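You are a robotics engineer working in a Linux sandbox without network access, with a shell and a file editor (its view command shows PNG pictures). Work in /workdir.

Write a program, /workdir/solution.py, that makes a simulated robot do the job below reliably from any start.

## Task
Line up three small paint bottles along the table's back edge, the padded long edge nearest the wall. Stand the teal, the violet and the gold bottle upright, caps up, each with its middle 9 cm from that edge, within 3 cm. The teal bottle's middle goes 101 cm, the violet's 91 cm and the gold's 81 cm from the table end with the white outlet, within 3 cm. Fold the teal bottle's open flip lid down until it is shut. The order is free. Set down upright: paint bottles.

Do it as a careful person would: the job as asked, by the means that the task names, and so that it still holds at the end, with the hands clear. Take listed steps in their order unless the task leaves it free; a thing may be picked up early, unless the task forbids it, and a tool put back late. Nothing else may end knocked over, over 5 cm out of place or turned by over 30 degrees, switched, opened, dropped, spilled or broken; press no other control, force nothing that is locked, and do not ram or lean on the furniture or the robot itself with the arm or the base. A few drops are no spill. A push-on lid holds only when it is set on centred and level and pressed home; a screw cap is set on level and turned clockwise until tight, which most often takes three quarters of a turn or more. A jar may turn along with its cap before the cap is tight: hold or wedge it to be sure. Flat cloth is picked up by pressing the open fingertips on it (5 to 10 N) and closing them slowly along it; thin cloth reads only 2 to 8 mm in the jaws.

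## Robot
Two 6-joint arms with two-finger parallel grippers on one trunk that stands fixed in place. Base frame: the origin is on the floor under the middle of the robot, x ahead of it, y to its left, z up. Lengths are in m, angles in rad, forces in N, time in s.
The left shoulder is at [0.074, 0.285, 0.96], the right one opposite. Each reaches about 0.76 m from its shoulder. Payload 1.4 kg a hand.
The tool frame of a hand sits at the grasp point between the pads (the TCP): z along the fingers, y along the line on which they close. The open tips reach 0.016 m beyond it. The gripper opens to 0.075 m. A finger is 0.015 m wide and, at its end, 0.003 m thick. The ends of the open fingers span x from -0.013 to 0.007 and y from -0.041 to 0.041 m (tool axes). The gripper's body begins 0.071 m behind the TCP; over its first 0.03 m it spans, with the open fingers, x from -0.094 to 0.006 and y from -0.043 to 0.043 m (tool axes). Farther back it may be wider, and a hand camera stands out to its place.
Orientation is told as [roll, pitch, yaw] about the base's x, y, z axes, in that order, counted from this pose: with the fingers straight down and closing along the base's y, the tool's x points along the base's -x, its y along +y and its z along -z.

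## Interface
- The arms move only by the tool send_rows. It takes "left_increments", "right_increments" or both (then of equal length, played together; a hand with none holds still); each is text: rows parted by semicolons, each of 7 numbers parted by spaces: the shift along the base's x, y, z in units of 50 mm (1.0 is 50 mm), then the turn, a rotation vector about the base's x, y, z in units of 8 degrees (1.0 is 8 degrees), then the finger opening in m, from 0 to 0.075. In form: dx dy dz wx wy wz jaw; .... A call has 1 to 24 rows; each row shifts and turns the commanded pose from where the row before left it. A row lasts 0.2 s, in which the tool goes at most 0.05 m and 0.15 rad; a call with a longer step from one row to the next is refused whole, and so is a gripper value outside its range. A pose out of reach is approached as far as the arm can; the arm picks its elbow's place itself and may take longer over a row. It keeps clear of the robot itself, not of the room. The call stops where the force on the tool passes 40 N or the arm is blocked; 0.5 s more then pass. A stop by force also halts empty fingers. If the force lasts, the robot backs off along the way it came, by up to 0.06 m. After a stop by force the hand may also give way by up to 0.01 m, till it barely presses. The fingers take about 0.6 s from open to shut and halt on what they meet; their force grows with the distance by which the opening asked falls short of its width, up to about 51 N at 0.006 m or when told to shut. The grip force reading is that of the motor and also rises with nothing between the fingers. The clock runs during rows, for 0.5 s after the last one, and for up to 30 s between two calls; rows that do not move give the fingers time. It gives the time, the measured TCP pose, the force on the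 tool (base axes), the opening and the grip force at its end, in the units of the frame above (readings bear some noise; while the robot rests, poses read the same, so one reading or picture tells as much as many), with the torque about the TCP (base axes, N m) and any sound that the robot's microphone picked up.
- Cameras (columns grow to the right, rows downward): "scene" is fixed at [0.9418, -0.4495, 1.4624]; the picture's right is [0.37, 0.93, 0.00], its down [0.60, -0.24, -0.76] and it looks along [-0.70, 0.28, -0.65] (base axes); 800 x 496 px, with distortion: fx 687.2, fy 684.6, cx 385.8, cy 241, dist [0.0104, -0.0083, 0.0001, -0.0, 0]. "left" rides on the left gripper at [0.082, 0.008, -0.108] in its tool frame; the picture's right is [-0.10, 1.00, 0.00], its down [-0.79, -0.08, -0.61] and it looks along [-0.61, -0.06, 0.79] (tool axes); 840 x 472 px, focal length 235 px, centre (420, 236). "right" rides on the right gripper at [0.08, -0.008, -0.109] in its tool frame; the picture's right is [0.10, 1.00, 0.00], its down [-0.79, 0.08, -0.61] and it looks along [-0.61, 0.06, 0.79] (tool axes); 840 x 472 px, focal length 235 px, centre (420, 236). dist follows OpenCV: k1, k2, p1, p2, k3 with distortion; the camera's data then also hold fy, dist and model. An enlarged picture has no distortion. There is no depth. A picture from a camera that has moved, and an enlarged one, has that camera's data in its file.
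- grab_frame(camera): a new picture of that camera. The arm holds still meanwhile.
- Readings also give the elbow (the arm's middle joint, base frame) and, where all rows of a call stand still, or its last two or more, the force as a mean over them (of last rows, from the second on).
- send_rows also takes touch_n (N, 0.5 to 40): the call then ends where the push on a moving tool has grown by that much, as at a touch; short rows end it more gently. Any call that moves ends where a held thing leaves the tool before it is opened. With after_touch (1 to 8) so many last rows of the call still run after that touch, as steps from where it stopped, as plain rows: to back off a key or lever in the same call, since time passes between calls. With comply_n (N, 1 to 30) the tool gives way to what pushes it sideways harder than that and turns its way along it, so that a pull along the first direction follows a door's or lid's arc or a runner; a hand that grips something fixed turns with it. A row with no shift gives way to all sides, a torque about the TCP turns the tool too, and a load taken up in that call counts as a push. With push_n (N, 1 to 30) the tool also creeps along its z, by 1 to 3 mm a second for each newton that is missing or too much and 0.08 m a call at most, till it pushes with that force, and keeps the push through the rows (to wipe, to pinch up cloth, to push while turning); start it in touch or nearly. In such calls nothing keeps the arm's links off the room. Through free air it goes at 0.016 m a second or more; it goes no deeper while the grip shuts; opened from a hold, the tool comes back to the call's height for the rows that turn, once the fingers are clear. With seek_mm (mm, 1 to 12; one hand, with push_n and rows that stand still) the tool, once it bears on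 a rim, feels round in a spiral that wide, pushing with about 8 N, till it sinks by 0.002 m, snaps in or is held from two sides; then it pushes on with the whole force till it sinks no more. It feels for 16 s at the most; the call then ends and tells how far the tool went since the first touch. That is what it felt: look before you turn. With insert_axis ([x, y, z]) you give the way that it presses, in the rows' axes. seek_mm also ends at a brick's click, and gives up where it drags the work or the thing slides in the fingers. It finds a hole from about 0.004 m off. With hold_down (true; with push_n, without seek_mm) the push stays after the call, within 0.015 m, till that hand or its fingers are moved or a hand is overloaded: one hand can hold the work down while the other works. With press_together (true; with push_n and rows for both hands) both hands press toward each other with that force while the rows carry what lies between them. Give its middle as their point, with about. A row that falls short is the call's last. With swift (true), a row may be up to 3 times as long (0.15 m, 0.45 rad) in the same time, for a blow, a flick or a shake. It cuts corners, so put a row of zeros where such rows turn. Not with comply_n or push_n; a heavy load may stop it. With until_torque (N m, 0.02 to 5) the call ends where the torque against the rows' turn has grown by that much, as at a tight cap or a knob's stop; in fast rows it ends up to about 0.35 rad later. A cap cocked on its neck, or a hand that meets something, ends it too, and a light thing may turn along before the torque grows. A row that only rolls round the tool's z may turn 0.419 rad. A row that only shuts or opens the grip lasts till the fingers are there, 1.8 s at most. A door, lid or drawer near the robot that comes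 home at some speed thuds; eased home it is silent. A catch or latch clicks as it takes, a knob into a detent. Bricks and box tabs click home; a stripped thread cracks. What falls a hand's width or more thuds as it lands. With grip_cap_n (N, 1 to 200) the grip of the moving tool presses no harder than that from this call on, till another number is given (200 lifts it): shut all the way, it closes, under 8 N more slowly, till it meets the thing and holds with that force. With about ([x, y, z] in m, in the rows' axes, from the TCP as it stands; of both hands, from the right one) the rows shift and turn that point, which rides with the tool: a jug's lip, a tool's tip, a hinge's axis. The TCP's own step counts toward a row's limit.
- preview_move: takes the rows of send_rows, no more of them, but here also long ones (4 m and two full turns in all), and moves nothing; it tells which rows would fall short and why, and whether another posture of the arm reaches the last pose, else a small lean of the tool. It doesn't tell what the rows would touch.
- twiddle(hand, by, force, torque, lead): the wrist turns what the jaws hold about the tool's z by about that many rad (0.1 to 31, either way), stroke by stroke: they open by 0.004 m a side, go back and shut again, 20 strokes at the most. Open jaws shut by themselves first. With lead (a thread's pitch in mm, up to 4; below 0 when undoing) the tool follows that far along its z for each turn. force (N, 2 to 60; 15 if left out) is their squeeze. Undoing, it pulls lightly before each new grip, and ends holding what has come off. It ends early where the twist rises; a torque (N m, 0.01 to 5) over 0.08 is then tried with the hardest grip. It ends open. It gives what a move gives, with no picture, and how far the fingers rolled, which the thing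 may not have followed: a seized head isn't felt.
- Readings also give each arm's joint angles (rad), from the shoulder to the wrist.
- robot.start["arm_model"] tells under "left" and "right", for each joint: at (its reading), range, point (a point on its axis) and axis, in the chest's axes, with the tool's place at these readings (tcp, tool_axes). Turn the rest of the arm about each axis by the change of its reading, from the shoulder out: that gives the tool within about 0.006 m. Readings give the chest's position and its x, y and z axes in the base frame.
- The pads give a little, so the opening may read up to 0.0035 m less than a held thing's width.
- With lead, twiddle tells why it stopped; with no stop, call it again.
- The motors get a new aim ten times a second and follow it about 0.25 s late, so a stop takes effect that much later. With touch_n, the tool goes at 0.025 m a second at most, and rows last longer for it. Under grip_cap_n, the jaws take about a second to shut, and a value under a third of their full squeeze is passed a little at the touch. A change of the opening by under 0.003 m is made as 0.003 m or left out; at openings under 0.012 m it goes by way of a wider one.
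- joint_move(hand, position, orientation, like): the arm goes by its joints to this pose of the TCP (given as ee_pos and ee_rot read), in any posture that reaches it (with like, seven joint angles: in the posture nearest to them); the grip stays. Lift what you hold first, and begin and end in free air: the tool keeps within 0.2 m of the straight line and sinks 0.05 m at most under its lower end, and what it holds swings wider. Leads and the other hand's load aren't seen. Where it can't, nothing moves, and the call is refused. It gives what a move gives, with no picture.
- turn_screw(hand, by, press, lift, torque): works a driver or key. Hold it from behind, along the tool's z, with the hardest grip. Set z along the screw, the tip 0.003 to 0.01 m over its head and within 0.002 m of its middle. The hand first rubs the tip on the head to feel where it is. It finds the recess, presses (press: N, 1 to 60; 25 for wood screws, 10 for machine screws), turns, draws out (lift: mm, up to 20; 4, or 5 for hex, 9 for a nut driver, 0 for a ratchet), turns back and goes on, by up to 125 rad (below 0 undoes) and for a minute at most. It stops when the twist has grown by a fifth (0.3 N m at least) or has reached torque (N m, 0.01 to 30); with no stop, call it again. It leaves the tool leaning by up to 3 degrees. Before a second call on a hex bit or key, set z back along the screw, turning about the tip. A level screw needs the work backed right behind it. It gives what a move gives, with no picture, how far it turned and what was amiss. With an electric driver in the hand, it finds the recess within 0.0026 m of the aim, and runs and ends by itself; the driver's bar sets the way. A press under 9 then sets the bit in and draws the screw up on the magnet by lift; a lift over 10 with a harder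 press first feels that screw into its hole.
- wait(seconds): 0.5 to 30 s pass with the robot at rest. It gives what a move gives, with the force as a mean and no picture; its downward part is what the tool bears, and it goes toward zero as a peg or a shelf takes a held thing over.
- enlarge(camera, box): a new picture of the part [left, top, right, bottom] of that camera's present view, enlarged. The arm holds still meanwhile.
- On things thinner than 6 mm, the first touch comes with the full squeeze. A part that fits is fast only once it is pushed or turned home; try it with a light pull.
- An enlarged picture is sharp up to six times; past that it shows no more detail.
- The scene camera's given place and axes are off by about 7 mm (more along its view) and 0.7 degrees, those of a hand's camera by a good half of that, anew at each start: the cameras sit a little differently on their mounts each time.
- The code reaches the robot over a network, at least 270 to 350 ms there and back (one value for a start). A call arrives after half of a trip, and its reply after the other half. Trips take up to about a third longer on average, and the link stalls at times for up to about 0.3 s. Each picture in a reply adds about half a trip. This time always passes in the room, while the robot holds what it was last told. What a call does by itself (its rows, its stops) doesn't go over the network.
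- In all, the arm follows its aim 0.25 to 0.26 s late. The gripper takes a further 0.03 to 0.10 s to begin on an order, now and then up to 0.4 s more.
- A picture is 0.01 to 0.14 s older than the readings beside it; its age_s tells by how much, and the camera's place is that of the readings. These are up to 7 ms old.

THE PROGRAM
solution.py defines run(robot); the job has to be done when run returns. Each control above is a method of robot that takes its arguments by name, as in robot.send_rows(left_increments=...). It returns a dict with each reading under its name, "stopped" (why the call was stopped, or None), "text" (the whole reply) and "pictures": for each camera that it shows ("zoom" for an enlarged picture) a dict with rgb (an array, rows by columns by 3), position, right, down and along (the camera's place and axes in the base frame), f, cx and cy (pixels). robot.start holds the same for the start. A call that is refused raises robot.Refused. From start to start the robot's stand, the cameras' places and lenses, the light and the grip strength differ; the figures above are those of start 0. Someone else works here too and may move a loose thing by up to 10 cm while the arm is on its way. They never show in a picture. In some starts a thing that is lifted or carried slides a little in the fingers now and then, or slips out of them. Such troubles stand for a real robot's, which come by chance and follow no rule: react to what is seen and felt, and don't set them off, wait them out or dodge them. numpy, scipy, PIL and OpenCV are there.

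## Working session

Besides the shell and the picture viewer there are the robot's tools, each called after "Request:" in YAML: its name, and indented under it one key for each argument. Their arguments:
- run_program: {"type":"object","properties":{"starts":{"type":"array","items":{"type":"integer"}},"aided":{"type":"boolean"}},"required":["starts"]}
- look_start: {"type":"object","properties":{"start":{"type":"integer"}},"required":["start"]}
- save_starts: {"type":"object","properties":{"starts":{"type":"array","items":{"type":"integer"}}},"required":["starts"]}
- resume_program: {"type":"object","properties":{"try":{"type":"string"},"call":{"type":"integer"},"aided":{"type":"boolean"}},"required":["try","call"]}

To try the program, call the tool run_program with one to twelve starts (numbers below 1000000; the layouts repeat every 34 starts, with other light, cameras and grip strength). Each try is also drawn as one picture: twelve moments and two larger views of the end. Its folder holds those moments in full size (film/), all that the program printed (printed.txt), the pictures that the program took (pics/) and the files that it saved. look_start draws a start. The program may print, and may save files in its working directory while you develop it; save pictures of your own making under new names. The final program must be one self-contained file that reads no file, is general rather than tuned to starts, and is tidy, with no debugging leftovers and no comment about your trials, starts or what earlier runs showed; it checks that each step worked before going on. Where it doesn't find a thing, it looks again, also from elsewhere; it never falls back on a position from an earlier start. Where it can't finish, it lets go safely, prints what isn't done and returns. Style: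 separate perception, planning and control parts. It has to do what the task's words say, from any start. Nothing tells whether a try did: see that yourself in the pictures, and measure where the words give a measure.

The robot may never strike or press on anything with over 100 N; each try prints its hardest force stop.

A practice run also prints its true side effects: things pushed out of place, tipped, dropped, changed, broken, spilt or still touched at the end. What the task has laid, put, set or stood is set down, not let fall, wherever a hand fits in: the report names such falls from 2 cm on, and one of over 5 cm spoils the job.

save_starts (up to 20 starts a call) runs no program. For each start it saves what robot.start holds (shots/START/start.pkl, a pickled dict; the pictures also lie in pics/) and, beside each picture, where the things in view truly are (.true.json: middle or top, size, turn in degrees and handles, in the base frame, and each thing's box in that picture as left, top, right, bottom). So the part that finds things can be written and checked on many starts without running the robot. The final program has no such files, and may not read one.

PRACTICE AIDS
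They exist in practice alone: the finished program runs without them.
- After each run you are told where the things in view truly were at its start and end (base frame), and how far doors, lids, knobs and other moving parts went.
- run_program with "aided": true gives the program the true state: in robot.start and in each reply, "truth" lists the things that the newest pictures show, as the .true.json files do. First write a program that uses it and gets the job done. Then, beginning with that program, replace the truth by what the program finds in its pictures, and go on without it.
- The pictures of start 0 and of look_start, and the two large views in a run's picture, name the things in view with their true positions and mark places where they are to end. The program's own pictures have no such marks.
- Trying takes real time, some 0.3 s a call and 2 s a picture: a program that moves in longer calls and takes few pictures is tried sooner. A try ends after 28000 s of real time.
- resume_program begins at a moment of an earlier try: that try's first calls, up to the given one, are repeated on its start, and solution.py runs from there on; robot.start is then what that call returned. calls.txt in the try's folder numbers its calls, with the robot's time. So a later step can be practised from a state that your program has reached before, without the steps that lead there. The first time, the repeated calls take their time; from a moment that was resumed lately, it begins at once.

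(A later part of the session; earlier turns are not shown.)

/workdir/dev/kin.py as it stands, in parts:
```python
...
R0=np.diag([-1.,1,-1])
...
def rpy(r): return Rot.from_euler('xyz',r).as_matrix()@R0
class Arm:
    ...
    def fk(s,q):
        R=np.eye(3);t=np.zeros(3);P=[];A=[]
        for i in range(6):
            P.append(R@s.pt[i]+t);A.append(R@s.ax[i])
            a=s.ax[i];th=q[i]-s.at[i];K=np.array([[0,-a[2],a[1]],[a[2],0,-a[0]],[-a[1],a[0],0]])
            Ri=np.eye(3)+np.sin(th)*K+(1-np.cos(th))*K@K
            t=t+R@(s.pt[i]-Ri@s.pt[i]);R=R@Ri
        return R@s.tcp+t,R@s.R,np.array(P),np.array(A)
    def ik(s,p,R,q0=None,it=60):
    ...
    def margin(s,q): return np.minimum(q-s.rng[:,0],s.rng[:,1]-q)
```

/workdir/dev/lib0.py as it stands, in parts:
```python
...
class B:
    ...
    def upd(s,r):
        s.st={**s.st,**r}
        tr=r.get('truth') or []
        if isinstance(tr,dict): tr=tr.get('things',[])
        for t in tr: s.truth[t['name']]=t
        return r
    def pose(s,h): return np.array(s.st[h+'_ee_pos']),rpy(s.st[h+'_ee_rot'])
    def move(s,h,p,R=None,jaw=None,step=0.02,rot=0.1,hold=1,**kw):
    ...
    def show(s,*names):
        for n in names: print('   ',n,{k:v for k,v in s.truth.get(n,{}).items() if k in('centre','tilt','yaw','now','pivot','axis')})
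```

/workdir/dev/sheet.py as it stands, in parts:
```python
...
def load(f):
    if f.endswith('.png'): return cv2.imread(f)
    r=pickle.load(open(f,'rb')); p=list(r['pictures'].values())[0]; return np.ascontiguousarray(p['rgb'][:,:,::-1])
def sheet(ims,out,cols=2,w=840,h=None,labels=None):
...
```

View /workdir/my/a.png

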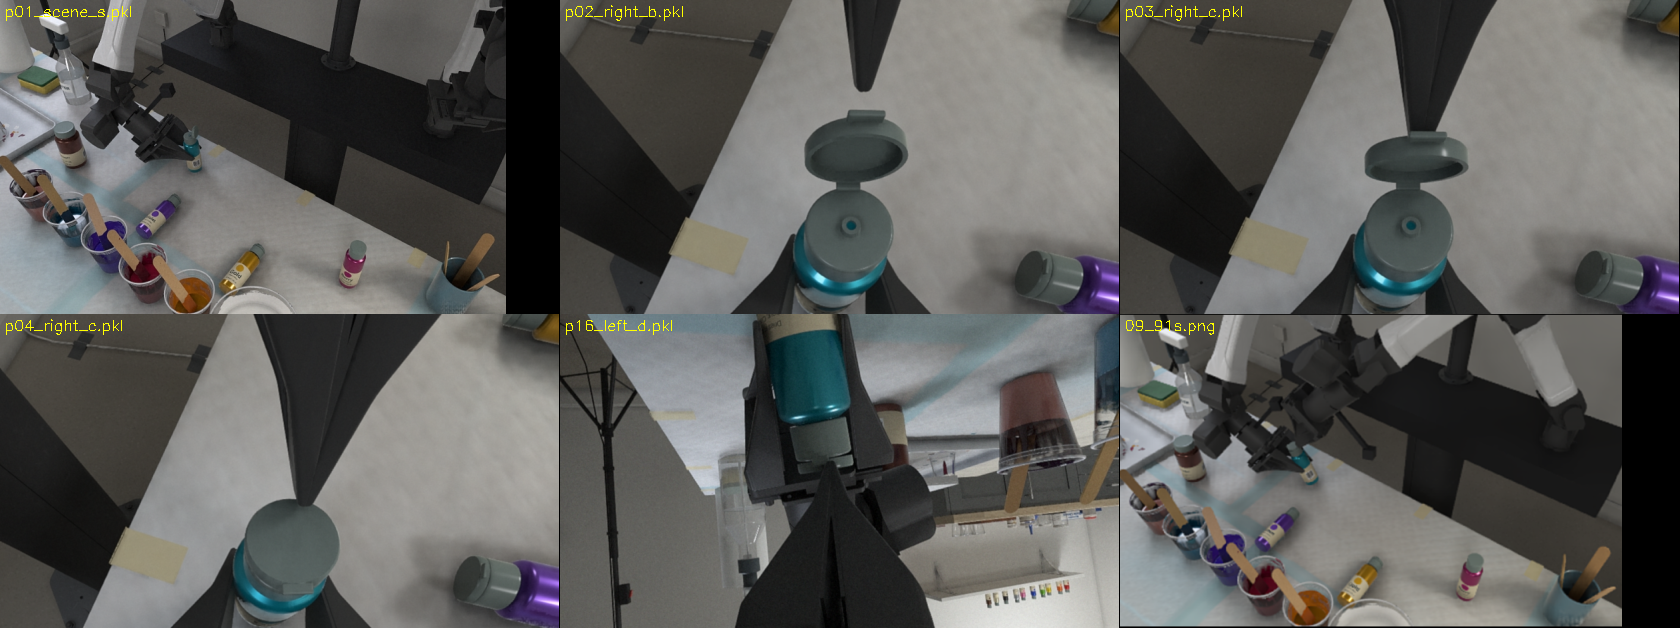

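```bash
cd /workdir; cat > /tmp/k.py <<'E'
import sys,glob; sys.path.insert(0,'/workdir/dev')
from kin import *
np.set_printoptions(precision=3,suppress=True,linewidth=200)
st=pickle.load(open('/workdir/shots/1/start.pkl','rb')); A=Arm(st,'left')
# commanded pose rebuilt from the logged moves
import re
s0=pickle.load(open('runs/007_start1/p00_scene_s.pkl','rb'))
L=[l for l in open('runs/007_start1/log.txt') if l.startswith('t=')]
num=lambda s:np.array([float(x) for x in s.replace(',',' ').split()])
yaw=np.degrees(np.arctan2(-0.9326,0.361)); ori=lambda y,p:rv([0,0,np.radians(y)])@rv([0,np.radians(p),0])@R0
fs=sorted(glob.glob('runs/007_start1/p*left_d.pkl')); D=[pickle.load(open(f,'rb')) for f in fs]
Q=np.array([np.array(d['left_joint angles'])[A.idx] for d in D])
p0,Rc=np.array(D[0]['left_ee_pos']),rpy(D[0]['left_ee_rot'])
X=[];T=[]
for i,d in enumerate(D):
    qc,_=A.ik(p0+[0,0,-0.003*i-0.015],Rc,Q[0]); p,R,P,ax=A.fk(Q[i]); J=np.vstack([np.cross(ax,p-P).T,ax.T])
    X.append(qc-Q[i]);T.append(-J.T@np.r_[d['left_force'],d['left_torque']])
X=np.array(X);T=np.array(T)
for j in range(6): print(j,np.polyfit(X[:,j],T[:,j],1),np.ptp(X[:,j]),np.corrcoef(X[:,j],T[:,j])[0,1].round(2))
E
python3 /tmp/k.py
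cat > dev/manh.py <<'E'
import cv2,numpy as np
from scipy.spatial.transform import Rotation as Rot
def rv(v): return Rot.from_rotvec(v).as_matrix()
def camR(p):
    R=np.array([p['right'],p['down'],p['along']]).T; u,_,v=np.linalg.svd(R); return u@v
def segs(p,hand):
    g=cv2.cvtColor(p['rgb'],cv2.COLOR_RGB2GRAY); g=(255*(g/255.)**0.6).astype(np.uint8)
    S=cv2.createLineSegmentDetector(cv2.LSD_REFINE_STD,0.8,0.6,1.5).detect(g)[0].reshape(-1,2,2).astype(float)+0.5
    L=np.linalg.norm(S[:,0]-S[:,1],axis=1); m=S.mean(1); k=L>18
    if hand:
        poly=np.array([[345,185],[505,185],[650,320],[590,472],[250,472],[225,320]],np.float32)
        k&=np.array([cv2.pointPolygonTest(poly,(float(a),float(b)),False)<0 for a,b in m])
    return S[k],L[k]
def fit(p,hand=True,span=8):
    S,L=segs(p,hand); R=camR(p)
    r=np.concatenate([(S-[p['cx'],p['cy']])/[p['f'],p.get('fy',p['f'])],np.ones((len(S),2,1))],2)
    r/=np.linalg.norm(r,axis=2,keepdims=True); r=r@R.T
    n=np.cross(r[:,0],r[:,1]); n/=np.linalg.norm(n,axis=1)[:,None]
    sig=np.radians(0.15)+0.5/L
    g=np.radians(np.arange(-span,span+.1,1.0)); W=np.stack(np.meshgrid(g,g,g),-1).reshape(-1,3)
    e=np.abs(n[None]+np.cross(W[:,None],n[None])).min(2)
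    sc=(np.exp(-0.5*e**2/(sig**2+np.radians(0.4)**2))*L).sum(1)*np.exp(-0.5*(W**2).sum(1)/np.radians(15)**2)
    Q=rv(W[sc.argmax()])
    for it in range(12):
        m=n@Q.T; k=np.abs(m).argmin(1); E=np.eye(3)[k]; e=(m*E).sum(1)
        s=sig*(2 if it<4 else 1); w=1/sig**2/(1+(e/s)**2)**2
        J=np.cross(m,E); H=(J*w[:,None]).T@J+np.eye(3)/np.radians(4)**2
        Q=rv(-np.linalg.solve(H,(J*w[:,None]).T@e+Rot.from_matrix(Q).as_rotvec()/np.radians(4)**2))@Q
    return Q,np.degrees(np.sqrt(np.diag(np.linalg.inv(H)))),(S,k,np.abs(e)<2*sig)
E
cat > /tmp/t3.py <<'E'
import sys,json,pickle; sys.path.insert(0,'/workdir/dev')
from manh import *
from scipy.optimize import least_squares
np.set_printoptions(precision=1,suppress=True,linewidth=200)
def cyl(t):
    c=np.array(t['centre']);s=np.array(t['size'])
    R=rv([0,0,np.radians(t['yaw']-90)])@rv([0,-np.radians(t['tilt']),0])
    an=np.linspace(0,2*np.pi,32,endpoint=False)
    return c+(np.array([[.5*np.cos(a),.5*np.sin(a),d] for a in an for d in(-.5,.5)])*s)@R.T
def pos(p,th,Q):
    th=[t for t in th if 'box' in t and 'cap' in t['name']]; R=Q@camR(p);o=np.array(p['position'])
    def res(x):
        r=[]
        for t in th:
            q=(cyl(t)-o-x)@R;u=q[:,0]/q[:,2]*p['f']+p['cx'];v=q[:,1]/q[:,2]*p.get('fy',p['f'])+p['cy']
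            r+=[(u.min()+u.max()-t['box'][0]-t['box'][2])/2,(v.min()+v.max()-t['box'][1]-t['box'][3])/2]
        return np.array(r)
    if len(th)<2: return np.full(3,np.nan),np.nan,len(th)
    o_=least_squares(res,np.zeros(3),loss='soft_l1',x_scale=0.01); return o_.x*1e3,res(o_.x).std(),len(th)
if __name__=='__main__':
  for s in range(0,14):
    st=pickle.load(open(f'shots/{s}/start.pkl','rb')); o=''
    for c in('scene','left','right'):
        p=st['pictures'][c]; Q,sd,_=fit(p,c!='scene',2 if c=='scene' else 8)
        dp,r,n=pos(p,json.load(open(f'shots/{s}/pics/000_{c}.true.json'))['things'],Q)
        o+=' | %s rot %s sd%.1f pos %s r%.1f'%(c[0],np.degrees(Rot.from_matrix(Q).as_rotvec()),sd.max(),dp.round(0),r)
    print(s,o)
E
python3 /tmp/t3.py
```

```text
0  | s rot [ 0.1  0.3 -0.9] sd0.4 pos [  3.  -5. -22.] r1.1 | l rot [ 1.5 -1.   0.6] sd0.2 pos [ 7.  2. -1.] r1.4 | r rot [ 3.2 -2.3 -2. ] sd0.2 pos [-6.  1. -0.] r2.2
1  | s rot [0.2 0.3 0.3] sd0.3 pos [ -3. -13.  -7.] r1.0 | l rot [ 2.4  2.2 -2.5] sd0.2 pos [12.  4.  5.] r1.4 | r rot [ 0.7 -0.1 -6.3] sd0.2 pos [-4.  3.  3.] r1.3
2  | s rot [ 0.3  0.2 -0.2] sd0.2 pos [-1.  2. -0.] r1.6 | l rot [ 4.3  1.5 -3.8] sd0.2 pos [ 7. 11.  6.] r1.3 | r rot [-0.7  3.9 -1.1] sd0.2 pos [-2. -8. 19.] r2.3
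3  | s rot [-0.7  0.2  0.1] sd0.4 pos [ 8. -0. -1.] r1.3 | l rot [ 0.7 -1.2  2.1] sd0.2 pos [-6. -6. -6.] r1.2 | r rot [ 2.2 -1.8 -1.6] sd0.1 pos [-15.  -7.   2.] r2.0
4  | s rot [-0.5 -0.4  0.2] sd0.3 pos [ 2.  0. 10.] r1.3 | l rot [-0.1 -0.8 -0.8] sd0.2 pos [-6.  3.  6.] r1.2 | r rot [-1.4  0.1 -1.8] sd0.2 pos [-16. -10.  24.] r2.4
5  | s rot [ 0.6  0.4 -0.2] sd0.3 pos [-5.  1. 11.] r0.4 | l rot [ 5.2  1.4 -2.9] sd0.2 pos [12.  9.  6.] r1.1 | r rot [ 1.6 -2.4 -3.1] sd0.1 pos [-5. -2. -1.] r0.2
6  | s rot [ 0.1 -0.  -0.3] sd0.3 pos [-3.  3. -2.] r0.8 | l rot [-4.  -4.   1.5] sd0.2 pos [ -7. -13. -10.] r1.2 | r rot [-0.8  1.5  2.6] sd0.2 pos [-2. -2.  7.] r0.3
7  | s rot [ 0.1 -0.6 -0.1] sd0.2 pos [  5. -11. -19.] r1.0 | l rot [-0.4 -2.8  2.9] sd0.2 pos [ -7. -13.  -1.] r2.3 | r rot [-3.1  0.6  5.9] sd0.2 pos [ 5. -5. -3.] r0.1
8  | s rot [ 0.8 -0.9 -0.6] sd0.4 pos [ 4. -7.  7.] r1.3 | l rot [ 3.1  0.6 -0. ] sd0.2 pos [6. 1. 3.] r1.0 | r rot [0.7 2.4 0.4] sd0.1 pos [ 5. -6.  4.] r1.5
9  | s rot [-0.2 -0.  -0.4] sd0.5 pos [ 7. -5. -8.] r1.6 | l rot [0.6 5.7 4.7] sd0.2 pos [14.  1.  8.] r2.5 | r rot [-0.6 -2.3 -3.3] sd0.2 pos [-13.   3.   3.] r0.6
10  | s rot [ 0.  -0.3  0.1] sd0.5 pos [ -6.  -1. -10.] r1.1 | l rot [ 0.3 -3.   1.5] sd0.2 pos [-10. -13.  -8.] r1.6 | r rot [-0.6 -0.4  1.3] sd0.1 pos [-5. -5. -2.] r2.0
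11  | s rot [-0.1  0.9 -0.2] sd0.4 pos [  2.  -4. -12.] r1.5 | l rot [1.7 2.2 4. ] sd0.2 pos [-2. -1. 12.] r1.6 | r rot [ 2.5 -0.5 -0.6] sd0.2 pos [-21. -23.  16.] r1.4
12  | s rot [-0.2  0.2  0.1] sd0.2 pos [ 5. -5. -1.] r1.8 | l rot [ 2.1 -2.1 -4.4] sd0.2 pos [ 4.  7. -9.] r1.4 | r rot [-0.1 -0.1  0.3] sd0.2 pos [-0.  3. -9.] r2.8
13  | s rot [-0.1 -1.2 -0.2] sd0.5 pos [-8. -1.  8.] r1.4 | l rot [-1.3 -1.9  0.1] sd0.2 pos [-13.  -3.  -1.] r1.5 | r rot [ 1.8  2.3 -3. ] sd0.2 pos [ 1. -5.  6.] r0.6Traceback (most recent call last):
  File "/tmp/k.py", line 12, in <module>
    Q=np.array([np.array(d['left_joint angles'])[A.idx] for d in D])
                         ~^^^^^^^^^^^^^^^^^^^^^
KeyError: 'left_joint angles'
```

```bash
cd /workdir
python3 - <<'E'
import cv2,numpy as np
def c(s,b):
    im=cv2.imread(f'shots/{s}/pics/000_scene.png')[b[1]:b[3],b[0]:b[2]]; im=(255*(im/255.)**.7).astype(np.uint8)
    return cv2.resize(im,None,fx=2,fy=2,interpolation=cv2.INTER_CUBIC)
cv2.imwrite('my/a.png',np.hstack([c(32,(500,0,800,260)),c(21,(500,0,800,260)),c(33,(270,0,570,260))]))
E
```

```text
(no output)
```

View /workdir/my/a.png

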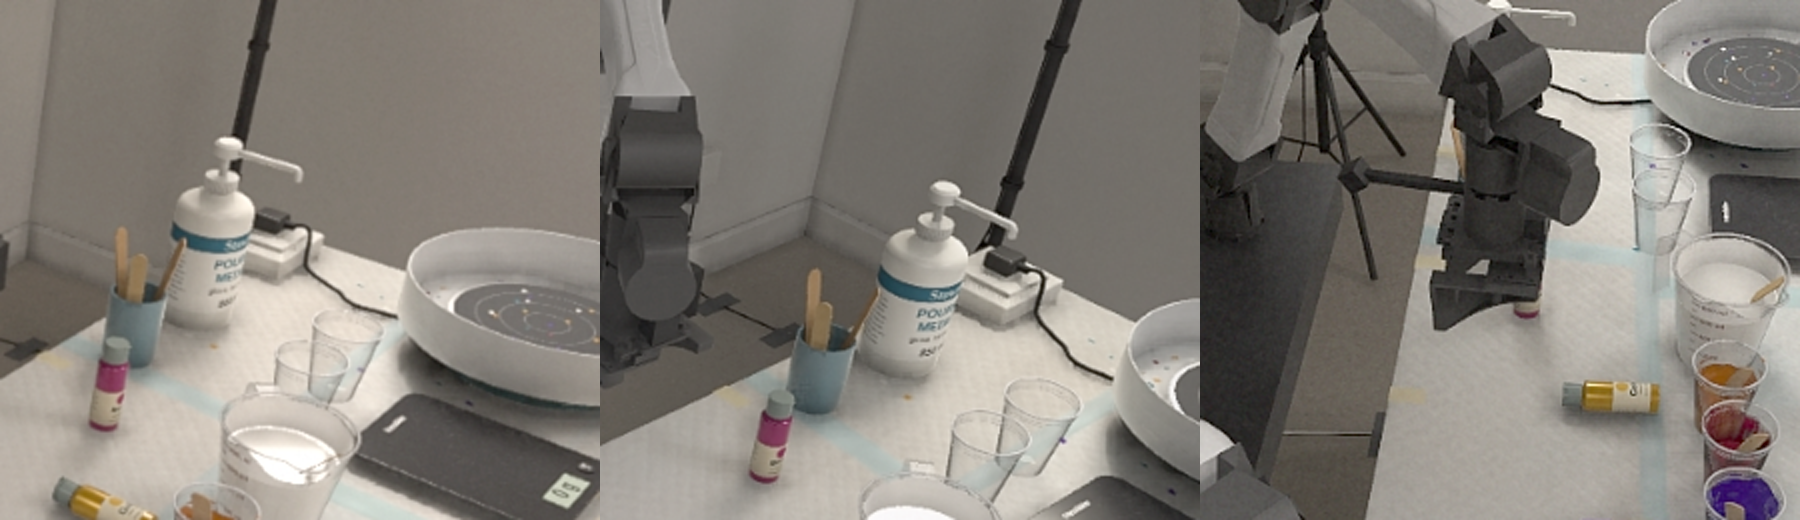

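```bash
cd /workdir; cat > /tmp/t4.py <<'E'
import sys,json,pickle; sys.path.insert(0,'/workdir/dev')
from kin import *
from manh import camR
np.set_printoptions(precision=3,suppress=True,linewidth=200)
def ray(s,u,v):
    p=json.load(open(f'shots/{s}/pics/000_scene.json')); d=camR(p)@[(u-p['cx'])/p['f'],(v-p['cy'])/p['fy'],1]; return np.array(p['position']),d/np.linalg.norm(d)
def tri(*o):
    A=np.zeros((3,3));b=np.zeros(3)
    for s,u,v in o:
        c,d=ray(s,u,v);M=np.eye(3)-np.outer(d,d);A+=M;b+=M@c
    return np.linalg.solve(A,b)
print('nozzle',tri((32,500+298/2,178/2),(21,500+(1012-600)/2,236/2),(33,270+(1571-1200)/2,22/2)))
print('pumptop',tri((32,500+228/2,140/2),(21,500+(945-600)/2,184/2)))
# pole: planes through vertical line
A=[];b=[]
for s,u,v in ((32,500+259/2,42/2),(21,500+(1056-600)/2,45/2),(33,270+(1318-1200)/2,40/2)):
    c,d=ray(s,u,v);n=np.array([-d[1],d[0]]);n/=np.linalg.norm(n);A.append(n);b.append(n@c[:2])
print('pole',np.linalg.lstsq(A,b,rcond=None)[:2])
st=pickle.load(open('shots/1/start.pkl','rb')); A=Arm(st,'left')
ori=lambda y,p:rv([0,0,np.radians(y)])@rv([0,np.radians(p),0])@R0
for p,y,t in [((0.15,0.72,1.0),0,0),((0.15,0.72,1.0),30,0),((0.15,0.72,1.0),45,-15),((0.15,0.72,1.05),60,-20),((0.15,0.6,1.05),60,-20),((0.15,0.75,1.0),90,0),((0.15,0.75,1.0),90,-15),((0.2,0.5,1.1),60,-30),((0.33,0.3,1.08),20,-30),((0.15,0.8,0.95),0,0),((0.15,0.8,1.0),30,-10)]:
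    q,e=A.ik(np.array(p),ori(y,t),np.array([-1.,.3,1.5,1.2,1.57,0])); print(p,y,t,e.round(4),q,A.margin(q).min().round(2))
E
python3 /tmp/t4.py
```

```text
nozzle [0.429 0.541 1.001]
pumptop [0.351 0.531 1.038]
pole (array([-0.067,  1.44 ]), array([0.]))
(0.15, 0.72, 1.0) 0 0 0.0 [-1.262  0.785  0.647  1.71   1.571 -1.262] -0.17
(0.15, 0.72, 1.0) 30 0 0.0125 [-1.289  1.029  0.188  1.924  1.571 -0.765] -0.39
(0.15, 0.72, 1.0) 45 -15 0.0 [-1.361  0.602  0.942  1.376  1.43  -0.559] 0.16
(0.15, 0.72, 1.05) 60 -20 0.0 [-1.371  0.574  0.788  1.448  1.462 -0.306] 0.09
(0.15, 0.6, 1.05) 60 -20 0.0 [-1.291  0.039  1.502  1.261  1.488 -0.23 ] 0.27
(0.15, 0.75, 1.0) 90 0 0.0404 [-1.391  1.208 -0.1    2.024  1.571  0.18 ] -0.49
(0.15, 0.75, 1.0) 90 -15 0.0 [-1.373  0.785  0.632  1.468  1.622  0.191] 0.07
(0.2, 0.5, 1.1) 60 -30 0.0 [-0.94  -0.309  1.63   1.299  1.624  0.093] 0.24
(0.33, 0.3, 1.08) 20 -30 0.0 [ 0.068 -0.231  1.658  1.228  1.775  0.366] 0.31
(0.15, 0.8, 0.95) 0 0 0.0374 [-1.309  1.168  0.174  1.793  1.571 -1.31 ] -0.26
(0.15, 0.8, 1.0) 30 -10 0.0499 [-1.371  1.161 -0.004  1.862  1.44  -0.84 ] -0.33
```

```bash
cd /workdir
cat > dev/e5.py <<'E'
import sys
def run(robot):
    out=open('log.txt','w',buffering=1)
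    so=sys.stdout; sys.stdout=out
    try: run2(robot)
    finally: sys.stdout=so
Z=np.array([0,0,1.])
def axis(b,n):
    c=np.array(b.truth[n+' paint bottle']['centre']); l=b.truth[n+' bottle lid']; a=np.array(l['axis'])
    t=b.truth[n+' paint bottle']; y=np.radians(t['yaw']-90)
    if n+' bottle cap' in b.truth and np.linalg.norm(np.array(b.truth[n+' bottle cap']['centre'])-c)<0.047: d=np.array(b.truth[n+' bottle cap']['centre'])-c
    else: d=np.array(l['centre'])-c
    return c,d/np.linalg.norm(d)
def run2(robot):
    b=B(robot); REC=[]
    def pic(c,tag,box=None):
        st={k:v for k,v in b.st.items() if k not in('pictures','text','truth')}
        r=b.upd(robot.enlarge(camera=c,box=box) if box else robot.grab_frame(camera=c))
        p=dict(list(r['pictures'].values())[0]); p['png']=cv2.imencode('.png',p.pop('rgb')[:,:,::-1])[1]
        REC.append(dict(tag=tag,cam=c,pic=p,st=st,truth=r['truth'])); pickle.dump(REC,open('rec.pkl','wb'))
    top=b.truth['padded table back']['top']; ex=top[0]-0.075; ey=top[1]+0.91
    b.move('left',[0.28,0.2,1.05],ori(0,-25),step=0.04); pic('left','over')
    b.move('left',[0.22,0.42,1.12],ori(25,-35),step=0.04); pic('left','over2')
    b.move('left',[0.15,0.6,1.08],ori(45,-30),step=0.04); pic('left','end0')
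    b.move('left',[0.15,0.75,1.0],ori(60,-32),step=0.04); pic('left','end1')
    b.move('left',[0.17,0.80,0.97],rv([0.6,0,0])@ori(0,-15),step=0.04); pic('left','end2')
    b.move('left',[0.15,0.6,1.08],ori(45,-30),step=0.04)
    b.move('left',[0.22,0.42,1.12],ori(25,-35),step=0.04)
    b.move('left',[0.3,0.2,1.03],ori(0,-25),step=0.04)
    b.move('right',[0.3,-0.35,1.08],ori(0,-25),step=0.04); pic('right','over'); pic('scene','over')
    for n,h,dy,psi in(('gold','left',0.81,62),('violet','right',0.91,-72),('teal','right',1.01,-70)):
        c,d=axis(b,n); print(n,c,d)
        b.move(h,c+[-0.12,0,0.2],ori(0,-30),jaw=0.06,step=0.04); pic(h,'far_'+n)
        for k,(back,up) in enumerate(((0.04,0.10),(0.02,0.05),(0.02,0.05))):
            c0=c; c,d=axis(b,n); print(n,c,d,'MOVED' if np.linalg.norm(c-c0)>0.004 else '')
            if k==2 and np.linalg.norm(c-c0)<0.004: break
            yaw=np.degrees(np.arctan2(-d[1],-d[0])); R=ori(yaw,-40); g=c+0.008*d
            b.move(h,g+back*d+up*Z,R); pic(h,'aim%d_'%k+n)
        b.move(h,g-0.004*Z,R,step=0.008,touch_n=8); pic(h,'at_'+n); print(axis(b,n))
        b.move(h,b.pose(h)[0],None,jaw=0.0,hold=3); pic(h,'grip_'+n); b.show(n+' paint bottle')
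        G=np.array([ex+0.09,ey-dy,0.762+0.056]); ok=True
        for j,(p,Rr) in enumerate(((g+0.03*Z+0.02*d,R),((g+G)/2*[1,1,0]+0.83*Z,ori(psi*0.55,-22)),(G+0.025*Z,ori(psi*0.95,10)),(G+0.025*Z,ori(psi,50)))):
            r=b.move(h,p,Rr)
            if j in(0,3) or r['stopped']: pic(h,'carry%d_'%j+n); b.show(n+' paint bottle')
            if r['stopped'] or r[h+'_grip_width']<0.02:
                print('LOST',r['text'].split('chest axes')[1]); ok=False; break
        if ok:
            r=b.move(h,G-0.02*Z,None,step=0.005,touch_n=6); pic(h,'down_'+n); b.show(n+' paint bottle')
            if n=='teal':
                u=np.array([np.cos(np.radians(psi)),np.sin(np.radians(psi)),0]); Rl=ori(psi,-35)
                b.move('left',[0.3,0.1,1.0],ori(-30,-25),jaw=0.0)
                b.move('left',G-0.07*u+0.11*Z,Rl); pic('left','lid'); pic('right','lid')
                b.move('left',[0.3,0.15,1.03],ori(-20,-25))
        b.move(h,b.pose(h)[0],None,jaw=0.06,hold=3)
        p,Rr=b.pose(h); b.move(h,p-0.05*Rr[:,2]+0.03*Z,Rr); pic(h,'off_'+n); b.show(n+' paint bottle')
        s=1 if h=='left' else -1
        b.move(h,b.pose(h)[0]+0.08*Z,ori(psi,10),step=0.04); b.move(h,[0.32,0.22*s,1.02],ori(0,-25),step=0.04); pic('scene','after_'+n)
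    pic('right','final'); pic('left','final')
E
(echo "import cv2"; cat dev/lib0.py dev/e5.py) > solution.py
```

```text
(no output)
```

Request:
run_program:
  starts: [0,2,4,5,6,7]
  aided: true

```text
start 0: the program ran to its end; ended at 154 s after 95 calls; force stops 0; side effects: none; picture: runs/008_start0/film.png
truly, at the start (base frame, m): teal paint bottle middle [0.497, -0.211, 0.779], turned 92.0 degrees; padded table back top [0.335, -0.05, 0.762], turned 90.0 degrees; teal bottle lid middle [0.432, -0.213, 0.765], turned to 87.5 degrees (shut 0.0, open 150.0); violet paint bottle middle [0.508, -0.107, 0.778], turned 94.0 degrees; gold paint bottle middle [0.505, 0.095, 0.778], turned 92.0 degrees; spray trigger middle [0.345, -0.614, 0.938], turned to -0.0 degrees (shut 0.0, open 20.0); water spray bottle middle [0.345, -0.583, 0.874], turned 90.0 degrees; gold bottle lid middle [0.451, 0.093, 0.778], turned to 0.0 degrees (shut 0.0, open 150.0); gold bottle cap middle [0.461, 0.093, 0.778], turned 92.0 degrees; berry bottle lid middle [0.4, 0.25, 0.863], turned to -0.0 degrees (shut 0.0, open 150.0); berry bottle cap middle [0.4, 0.25, 0.853], turned 90.0 degrees; violet bottle lid middle [0.455, -0.111, 0.778], turned to 0.0 degrees (shut 0.0, open 150.0); berry paint bottle middle [0.4, 0.25, 0.81], turned 90.0 degrees; violet bottle cap middle [0.465, -0.11, 0.778], turned 94.0 degrees; sponge middle [0.365, -0.71, 0.778]; copper jar cap middle [0.5, -0.38, 0.856], turned 90.0 degrees
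truly, at the end (base frame, m): teal paint bottle middle [0.352, -0.15, 0.81], turned 17.0 degrees; padded table back top [0.335, -0.05, 0.762], turned 90.0 degrees; teal bottle lid middle [0.348, -0.136, 0.875], turned to 87.5 degrees (shut 0.0, open 150.0); violet paint bottle middle [0.354, -0.051, 0.81], turned 12.0 degrees; gold paint bottle middle [0.351, 0.048, 0.81], turned 154.0 degrees; teal bottle cap middle [0.352, -0.15, 0.853], turned 17.0 degrees; gold bottle lid middle [0.351, 0.048, 0.863], turned to -0.0 degrees (shut 0.0, open 150.0); gold bottle cap middle [0.351, 0.048, 0.853], turned 154.0 degrees; berry bottle lid middle [0.4, 0.25, 0.863], turned to -0.0 degrees (shut 0.0, open 150.0); berry bottle cap middle [0.4, 0.25, 0.853], turned 90.0 degrees; violet bottle lid middle [0.354, -0.051, 0.863], turned to -0.0 degrees (shut 0.0, open 150.0); violet bottle cap middle [0.354, -0.051, 0.853], turned 12.0 degrees; berry paint bottle middle [0.4, 0.25, 0.81], turned 90.0 degrees; copper jar cap middle [0.5, -0.38, 0.856], turned 90.0 degrees; clean stir stick middle [0.343, 0.377, 0.839], turned 21.0 degrees; clean stir stick middle [0.311, 0.404, 0.839], turned -99.0 degrees
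truly, parts that move: teal bottle lid turns from 0 (shut) to 150 (open) degrees: 87.5 at the start, 87.5 to 87.5 on the way, 87.5 at the end; spray trigger turns from 0 (shut) to 20 (open) degrees: -0 at the start, -0 to -0 on the way, -0 at the end; gold bottle lid turns from 0 (shut) to 150 (open) degrees: 0 at the start, 0 to 0 on the way, -0 at the end; berry bottle lid turns from 0 (shut) to 150 (open) degrees: -0 at the start, -0 to -0 on the way, -0 at the end; violet bottle lid turns from 0 (shut) to 150 (open) degrees: 0 at the start, 0 to 0 on the way, -0 at the end; medium pump slides from 0 (shut) to 18 (open) mm: -0 at the start, -0 to -0 on the way, -0 at the end

start 2: the program ran to its end; ended at 152 s after 95 calls; force stops 0; side effects: none; picture: runs/008_start2/film.png
truly, at the start (base frame, m): teal paint bottle middle [0.497, -0.161, 0.779], turned 92.0 degrees; padded table back top [0.335, 0.0, 0.762], turned 90.0 degrees; teal bottle lid middle [0.432, -0.163, 0.765], turned to 87.5 degrees (shut 0.0, open 150.0); violet paint bottle middle [0.508, -0.057, 0.778], turned 94.0 degrees; gold paint bottle middle [0.505, 0.145, 0.778], turned 92.0 degrees; teal bottle cap middle [0.453, -0.162, 0.78], turned 92.0 degrees; copper jar cap middle [0.5, -0.33, 0.856], turned 90.0 degrees; copper paint jar middle [0.5, -0.33, 0.811], turned 90.0 degrees; violet bottle lid middle [0.455, -0.061, 0.778], turned to 0.0 degrees (shut 0.0, open 150.0); gold bottle lid middle [0.451, 0.143, 0.778], turned to 0.0 degrees (shut 0.0, open 150.0); violet bottle cap middle [0.465, -0.06, 0.778], turned 94.0 degrees; gold bottle cap middle [0.461, 0.143, 0.778], turned 92.0 degrees; berry bottle lid middle [0.4, 0.3, 0.863], turned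 to -0.0 degrees (shut 0.0, open 150.0); berry bottle cap middle [0.4, 0.3, 0.853], turned 90.0 degrees; berry paint bottle middle [0.4, 0.3, 0.81], turned 90.0 degrees; teal stir stick middle [0.627, -0.174, 0.831], turned -4.0 degrees
truly, at the end (base frame, m): teal paint bottle middle [0.356, -0.107, 0.81], turned 9.0 degrees; padded table back top [0.335, 0.0, 0.762], turned 90.0 degrees; teal bottle lid middle [0.354, -0.092, 0.875], turned to 87.4 degrees (shut 0.0, open 150.0); violet paint bottle middle [0.353, -0.011, 0.81], turned -1.0 degrees; gold paint bottle middle [0.355, 0.101, 0.81], turned 169.0 degrees; gold bottle lid middle [0.355, 0.101, 0.863], turned to -0.0 degrees (shut 0.0, open 150.0); gold bottle cap middle [0.355, 0.101, 0.853], turned 169.0 degrees; teal bottle cap middle [0.356, -0.107, 0.853], turned 9.0 degrees; violet bottle lid middle [0.353, -0.011, 0.863], turned to -0.0 degrees (shut 0.0, open 150.0); berry bottle lid middle [0.4, 0.3, 0.863], turned to -0.0 degrees (shut 0.0, open 150.0); violet bottle cap middle [0.353, -0.011, 0.853], turned -1.0 degrees; berry bottle cap middle [0.4, 0.3, 0.853], turned 90.0 degrees; copper jar cap middle [0.5, -0.33, 0.856], turned 90.0 degrees; berry paint bottle middle [0.4, 0.3, 0.81], turned 90.0 degrees; copper paint jar middle [0.5, -0.33, 0.811], turned 90.0 degrees; clean stir stick middle [0.343, 0.427, 0.839], turned 21.0 degrees
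truly, parts that move: teal bottle lid turns from 0 (shut) to 150 (open) degrees: 87.5 at the start, 87.4 to 87.5 on the way, 87.4 at the end; violet bottle lid turns from 0 (shut) to 150 (open) degrees: 0 at the start, 0 to 0 on the way, -0 at the end; gold bottle lid turns from 0 (shut) to 150 (open) degrees: 0 at the start, 0 to 0 on the way, -0 at the end; berry bottle lid turns from 0 (shut) to 150 (open) degrees: -0 at the start, -0 to -0 on the way, -0 at the end; medium pump slides from 0 (shut) to 18 (open) mm: -0 at the start, -0 to -0 on the way, -0 at the end; spray trigger turns from 0 (shut) to 20 (open) degrees: -0 at the start, -0 to -0 on the way, -0 at the end

start 4: the program ran to its end; ended at 148 s after 95 calls; force stops 0; side effects: none; picture: runs/008_start4/film.png
truly, at the start (base frame, m): teal paint bottle middle [0.547, -0.16, 0.779], turned 92.0 degrees; padded table back top [0.385, 0.0, 0.762], turned 90.0 degrees; teal bottle lid middle [0.482, -0.163, 0.765], turned to 87.5 degrees (shut 0.0, open 150.0); violet paint bottle middle [0.558, -0.057, 0.778], turned 94.0 degrees; gold paint bottle middle [0.554, 0.145, 0.778], turned 92.0 degrees; teal bottle cap middle [0.503, -0.162, 0.78], turned 92.0 degrees; gold bottle lid middle [0.501, 0.143, 0.778], turned to 0.0 degrees (shut 0.0, open 150.0); copper jar cap middle [0.55, -0.33, 0.856], turned 90.0 degrees; gold bottle cap middle [0.511, 0.144, 0.778], turned 92.0 degrees; berry bottle lid middle [0.45, 0.3, 0.863], turned to -0.0 degrees (shut 0.0, open 150.0); berry bottle cap middle [0.45, 0.3, 0.853], turned 90.0 degrees; violet bottle lid middle [0.505, -0.061, 0.778], turned to 0.0 degrees (shut 0.0, open 150.0); copper paint jar middle [0.55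, -0.33, 0.811], turned 90.0 degrees; violet bottle cap middle [0.515, -0.06, 0.778], turned 94.0 degrees; berry paint bottle middle [0.45, 0.3, 0.81], turned 90.0 degrees; water spray bottle middle [0.395, -0.532, 0.874], turned 90.0 degrees
truly, at the end (base frame, m): teal paint bottle middle [0.401, -0.099, 0.81], turned 22.0 degrees; padded table back top [0.385, 0.0, 0.762], turned 90.0 degrees; teal bottle lid middle [0.395, -0.085, 0.875], turned to 87.2 degrees (shut 0.0, open 150.0); violet paint bottle middle [0.404, 0.004, 0.81], turned 19.0 degrees; gold paint bottle middle [0.401, 0.097, 0.81], turned 149.0 degrees; gold bottle lid middle [0.401, 0.098, 0.863], turned to -0.0 degrees (shut 0.0, open 150.0); gold bottle cap middle [0.401, 0.097, 0.853], turned 149.0 degrees; teal bottle cap middle [0.401, -0.099, 0.853], turned 22.0 degrees; violet bottle lid middle [0.404, 0.003, 0.863], turned to -0.0 degrees (shut 0.0, open 150.0); violet bottle cap middle [0.404, 0.004, 0.853], turned 19.0 degrees; berry bottle lid middle [0.45, 0.3, 0.863], turned to -0.0 degrees (shut 0.0, open 150.0); berry bottle cap middle [0.45, 0.3, 0.853], turned 90.0 degrees; copper jar cap middle [0.55, -0.33, 0.856], turned 90.0 degrees; berry paint bottle middle [0.45, 0.3, 0.81], turned 90.0 degrees; copper paint jar middle [0.55, -0.33, 0.811], turned 90.0 degrees; clean stir stick middle [0.393, 0.427, 0.839], turned 21.0 degrees
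truly, parts that move: teal bottle lid turns from 0 (shut) to 150 (open) degrees: 87.5 at the start, 87.1 to 87.5 on the way, 87.2 at the end; gold bottle lid turns from 0 (shut) to 150 (open) degrees: 0 at the start, 0 to 0 on the way, -0 at the end; berry bottle lid turns from 0 (shut) to 150 (open) degrees: -0 at the start, -0 to -0 on the way, -0 at the end; violet bottle lid turns from 0 (shut) to 150 (open) degrees: 0 at the start, 0 to 0 on the way, -0 at the end; spray trigger turns from 0 (shut) to 20 (open) degrees: -0 at the start, -0 to -0 on the way, -0 at the end; medium pump slides from 0 (shut) to 18 (open) mm: -0 at the start, -0 to -0 on the way, -0 at the end

start 5: the program ran to its end; ended at 145 s after 95 calls; force stops 0; side effects: none; picture: runs/008_start5/film.png
truly, at the start (base frame, m): teal paint bottle middle [0.497, -0.161, 0.779], turned 92.0 degrees; padded table back top [0.335, 0.0, 0.762], turned 90.0 degrees; teal bottle lid middle [0.432, -0.163, 0.765], turned to 87.5 degrees (shut 0.0, open 150.0); violet paint bottle middle [0.508, -0.057, 0.778], turned 94.0 degrees; gold paint bottle middle [0.505, 0.145, 0.778], turned 92.0 degrees; water spray bottle middle [0.345, -0.533, 0.874], turned 90.0 degrees; berry bottle lid middle [0.4, 0.3, 0.863], turned to -0.0 degrees (shut 0.0, open 150.0); berry bottle cap middle [0.4, 0.3, 0.853], turned 90.0 degrees; gold bottle lid middle [0.451, 0.143, 0.778], turned to 0.0 degrees (shut 0.0, open 150.0); sponge middle [0.365, -0.66, 0.778]; gold bottle cap middle [0.461, 0.143, 0.778], turned 92.0 degrees; berry paint bottle middle [0.4, 0.3, 0.81], turned 90.0 degrees; copper jar cap middle [0.5, -0.33, 0.856], turned 90.0 degrees; violet bottle lid middle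 [0.455, -0.061, 0.778], turned to 0.0 degrees (shut 0.0, open 150.0); violet bottle cap middle [0.465, -0.06, 0.778], turned 94.0 degrees; copper paint jar middle [0.5, -0.33, 0.811], turned 90.0 degrees
truly, at the end (base frame, m): teal paint bottle middle [0.356, -0.1, 0.81], turned 20.0 degrees; padded table back top [0.335, 0.0, 0.762], turned 90.0 degrees; teal bottle lid middle [0.351, -0.085, 0.875], turned to 87.5 degrees (shut 0.0, open 150.0); violet paint bottle middle [0.352, 0.001, 0.81], turned 18.0 degrees; gold paint bottle middle [0.352, 0.101, 0.81], turned 172.0 degrees; gold bottle lid middle [0.352, 0.101, 0.863], turned to -0.0 degrees (shut 0.0, open 150.0); gold bottle cap middle [0.352, 0.101, 0.853], turned 172.0 degrees; teal bottle cap middle [0.356, -0.1, 0.853], turned 20.0 degrees; violet bottle lid middle [0.352, 0.001, 0.863], turned to -0.0 degrees (shut 0.0, open 150.0); violet bottle cap middle [0.352, 0.001, 0.853], turned 18.0 degrees; berry bottle lid middle [0.4, 0.3, 0.863], turned to -0.0 degrees (shut 0.0, open 150.0); berry bottle cap middle [0.4, 0.3, 0.853], turned 90.0 degrees; copper jar cap middle [0.5, -0.33, 0.856], turned 90.0 degrees; berry paint bottle middle [0.4, 0.3, 0.81], turned 90.0 degrees; copper paint jar middle [0.5, -0.33, 0.811], turned 90.0 degrees; clean stir stick middle [0.343, 0.427, 0.839], turned 21.0 degrees
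truly, parts that move: teal bottle lid turns from 0 (shut) to 150 (open) degrees: 87.5 at the start, 87.5 to 87.5 on the way, 87.5 at the end; berry bottle lid turns from 0 (shut) to 150 (open) degrees: -0 at the start, -0 to -0 on the way, -0 at the end; gold bottle lid turns from 0 (shut) to 150 (open) degrees: 0 at the start, 0 to 0 on the way, -0 at the end; violet bottle lid turns from 0 (shut) to 150 (open) degrees: 0 at the start, 0 to 0 on the way, -0 at the end; medium pump slides from 0 (shut) to 18 (open) mm: -0 at the start, -0 to -0 on the way, -0 at the end; spray trigger turns from 0 (shut) to 20 (open) degrees: -0 at the start, -0 to -0 on the way, -0 at the end

start 6: the program ran to its end; ended at 156 s after 95 calls; force stops 0; side effects: none; picture: runs/008_start6/film.png
truly, at the start (base frame, m): teal paint bottle middle [0.497, -0.211, 0.779], turned 92.0 degrees; padded table back top [0.335, -0.05, 0.762], turned 90.0 degrees; teal bottle lid middle [0.432, -0.213, 0.765], turned to 87.5 degrees (shut 0.0, open 150.0); violet paint bottle middle [0.508, -0.107, 0.778], turned 94.0 degrees; gold paint bottle middle [0.505, 0.095, 0.778], turned 92.0 degrees; teal bottle cap middle [0.453, -0.212, 0.78], turned 92.0 degrees; copper jar cap middle [0.5, -0.38, 0.856], turned 90.0 degrees; berry bottle lid middle [0.4, 0.25, 0.863], turned to -0.0 degrees (shut 0.0, open 150.0); berry bottle cap middle [0.4, 0.25, 0.853], turned 90.0 degrees; copper paint jar middle [0.5, -0.38, 0.811], turned 90.0 degrees; gold bottle lid middle [0.451, 0.093, 0.778], turned to 0.0 degrees (shut 0.0, open 150.0); violet bottle lid middle [0.455, -0.111, 0.778], turned to 0.0 degrees (shut 0.0, open 150.0); gold bottle cap middle [0.461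, 0.093, 0.778], turned 92.0 degrees; violet bottle cap middle [0.465, -0.11, 0.778], turned 94.0 degrees; berry paint bottle middle [0.4, 0.25, 0.81], turned 90.0 degrees; water spray bottle middle [0.345, -0.583, 0.874], turned 90.0 degrees
truly, at the end (base frame, m): teal paint bottle middle [0.349, -0.144, 0.81], turned 12.0 degrees; padded table back top [0.335, -0.05, 0.762], turned 90.0 degrees; teal bottle lid middle [0.346, -0.129, 0.875], turned to 87.5 degrees (shut 0.0, open 150.0); violet paint bottle middle [0.35, -0.044, 0.81], turned 6.0 degrees; gold paint bottle middle [0.347, 0.034, 0.81], turned 139.0 degrees; teal bottle cap middle [0.349, -0.144, 0.853], turned 12.0 degrees; gold bottle lid middle [0.347, 0.034, 0.863], turned to -0.0 degrees (shut 0.0, open 150.0); gold bottle cap middle [0.347, 0.034, 0.853], turned 139.0 degrees; berry bottle lid middle [0.4, 0.25, 0.863], turned to -0.0 degrees (shut 0.0, open 150.0); violet bottle lid middle [0.35, -0.044, 0.863], turned to -0.0 degrees (shut 0.0, open 150.0); berry bottle cap middle [0.4, 0.25, 0.853], turned 90.0 degrees; violet bottle cap middle [0.35, -0.044, 0.853], turned 6.0 degrees; berry paint bottle middle [0.4, 0.25, 0.81], turned 90.0 degrees; copper jar cap middle [0.5, -0.38, 0.856], turned 90.0 degrees; clean stir stick middle [0.343, 0.377, 0.839], turned 21.0 degrees; copper paint jar middle [0.5, -0.38, 0.811], turned 90.0 degrees
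truly, parts that move: teal bottle lid turns from 0 (shut) to 150 (open) degrees: 87.5 at the start, 87.5 to 87.5 on the way, 87.5 at the end; berry bottle lid turns from 0 (shut) to 150 (open) degrees: -0 at the start, -0 to -0 on the way, -0 at the end; gold bottle lid turns from 0 (shut) to 150 (open) degrees: 0 at the start, 0 to 0 on the way, -0 at the end; violet bottle lid turns from 0 (shut) to 150 (open) degrees: 0 at the start, 0 to 0 on the way, -0 at the end; medium pump slides from 0 (shut) to 18 (open) mm: -0 at the start, -0 to -0 on the way, -0 at the end; spray trigger turns from 0 (shut) to 20 (open) degrees: -0 at the start, -0 to -0 on the way, -0 at the end

start 7: the program ran to its end; ended at 146 s after 95 calls; force stops 0; side effects: none; picture: runs/008_start7/film.png
truly, at the start (base frame, m): teal paint bottle middle [0.547, -0.161, 0.779], turned 92.0 degrees; padded table back top [0.385, 0.0, 0.762], turned 90.0 degrees; teal bottle lid middle [0.482, -0.163, 0.765], turned to 87.5 degrees (shut 0.0, open 150.0); violet paint bottle middle [0.558, -0.057, 0.778], turned 94.0 degrees; gold paint bottle middle [0.555, 0.145, 0.778], turned 92.0 degrees; teal bottle cap middle [0.503, -0.162, 0.78], turned 92.0 degrees; copper jar cap middle [0.55, -0.33, 0.856], turned 90.0 degrees; violet bottle lid middle [0.505, -0.061, 0.778], turned to 0.0 degrees (shut 0.0, open 150.0); violet bottle cap middle [0.515, -0.06, 0.778], turned 94.0 degrees; copper paint jar middle [0.55, -0.33, 0.811], turned 90.0 degrees; berry bottle lid middle [0.45, 0.3, 0.863], turned to -0.0 degrees (shut 0.0, open 150.0); berry bottle cap middle [0.45, 0.3, 0.853], turned 90.0 degrees; gold bottle lid middle [0.501, 0.143, 0.778], turned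 to 0.0 degrees (shut 0.0, open 150.0); gold bottle cap middle [0.511, 0.143, 0.778], turned 92.0 degrees; berry paint bottle middle [0.45, 0.3, 0.81], turned 90.0 degrees; water spray bottle middle [0.395, -0.533, 0.874], turned 90.0 degrees
truly, at the end (base frame, m): teal paint bottle middle [0.397, -0.093, 0.81], turned 16.0 degrees; padded table back top [0.385, 0.0, 0.762], turned 90.0 degrees; teal bottle lid middle [0.393, -0.078, 0.875], turned to 87.5 degrees (shut 0.0, open 150.0); violet paint bottle middle [0.402, 0.007, 0.81], turned 12.0 degrees; gold paint bottle middle [0.399, 0.098, 0.81], turned 152.0 degrees; gold bottle lid middle [0.399, 0.098, 0.863], turned to -0.0 degrees (shut 0.0, open 150.0); gold bottle cap middle [0.399, 0.098, 0.853], turned 152.0 degrees; teal bottle cap middle [0.397, -0.093, 0.853], turned 16.0 degrees; violet bottle lid middle [0.402, 0.007, 0.863], turned to -0.0 degrees (shut 0.0, open 150.0); violet bottle cap middle [0.402, 0.007, 0.853], turned 12.0 degrees; berry bottle lid middle [0.45, 0.3, 0.863], turned to -0.0 degrees (shut 0.0, open 150.0); berry bottle cap middle [0.45, 0.3, 0.853], turned 90.0 degrees; copper jar cap middle [0.55, -0.33, 0.856], turned 90.0 degrees; berry paint bottle middle [0.45, 0.3, 0.81], turned 90.0 degrees; copper paint jar middle [0.55, -0.33, 0.811], turned 90.0 degrees; water spray bottle middle [0.395, -0.533, 0.874], turned 90.0 degrees
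truly, parts that move: teal bottle lid turns from 0 (shut) to 150 (open) degrees: 87.5 at the start, 87.5 to 87.5 on the way, 87.5 at the end; violet bottle lid turns from 0 (shut) to 150 (open) degrees: 0 at the start, 0 to 0 on the way, -0 at the end; berry bottle lid turns from 0 (shut) to 150 (open) degrees: -0 at the start, -0 to -0 on the way, -0 at the end; gold bottle lid turns from 0 (shut) to 150 (open) degrees: 0 at the start, 0 to 0 on the way, -0 at the end; medium pump slides from 0 (shut) to 18 (open) mm: -0 at the start, -0 to -0 on the way, -0 at the end; spray trigger turns from 0 (shut) to 20 (open) degrees: -0 at the start, -0 to -0 on the way, -0 at the end
```

```bash
cd /workdir; grep -c MOVED runs/008*/log.txt; grep -h "stop stopped" runs/008*/log.txt | cut -c1-110 | awk '{print $2}' | sort | uniq -c
cat > dev/rec.py <<'E'
import pickle,cv2,numpy as np
def recs(d):
    R=pickle.load(open(d+'/rec.pkl','rb'))
    for r in R:
        r['pic']['rgb']=np.ascontiguousarray(cv2.imdecode(r['pic'].pop('png'),1)[:,:,::-1])
        r['T']={t['name']:t for t in r.get('truth') or []}
    return R
def get(R,tag,cam=None): return [r for r in R if r['tag']==tag and cam in(None,r['cam'])][0]
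E
python3 - <<'E'
import sys; sys.path.insert(0,'dev')
from rec import *; from sheet import sheet
R=recs('runs/008_start4')
T=[('over','left'),('over2',None),('end0',None),('end1',None),('end2',None),('aim0_gold',None),('carry3_gold',None),('off_violet',None),('lid','left')]
sheet([get(R,*t)['pic']['rgb'][:,:,::-1] for t in T],'my/a.png',3,640,labels=[t[0] for t in T])
E
```

```text
runs/008_start0/log.txt:0
runs/008_start2/log.txt:0
runs/008_start4/log.txt:0
runs/008_start5/log.txt:0
runs/008_start6/log.txt:0
runs/008_start7/log.txt:0
     10 left
     24 right
```

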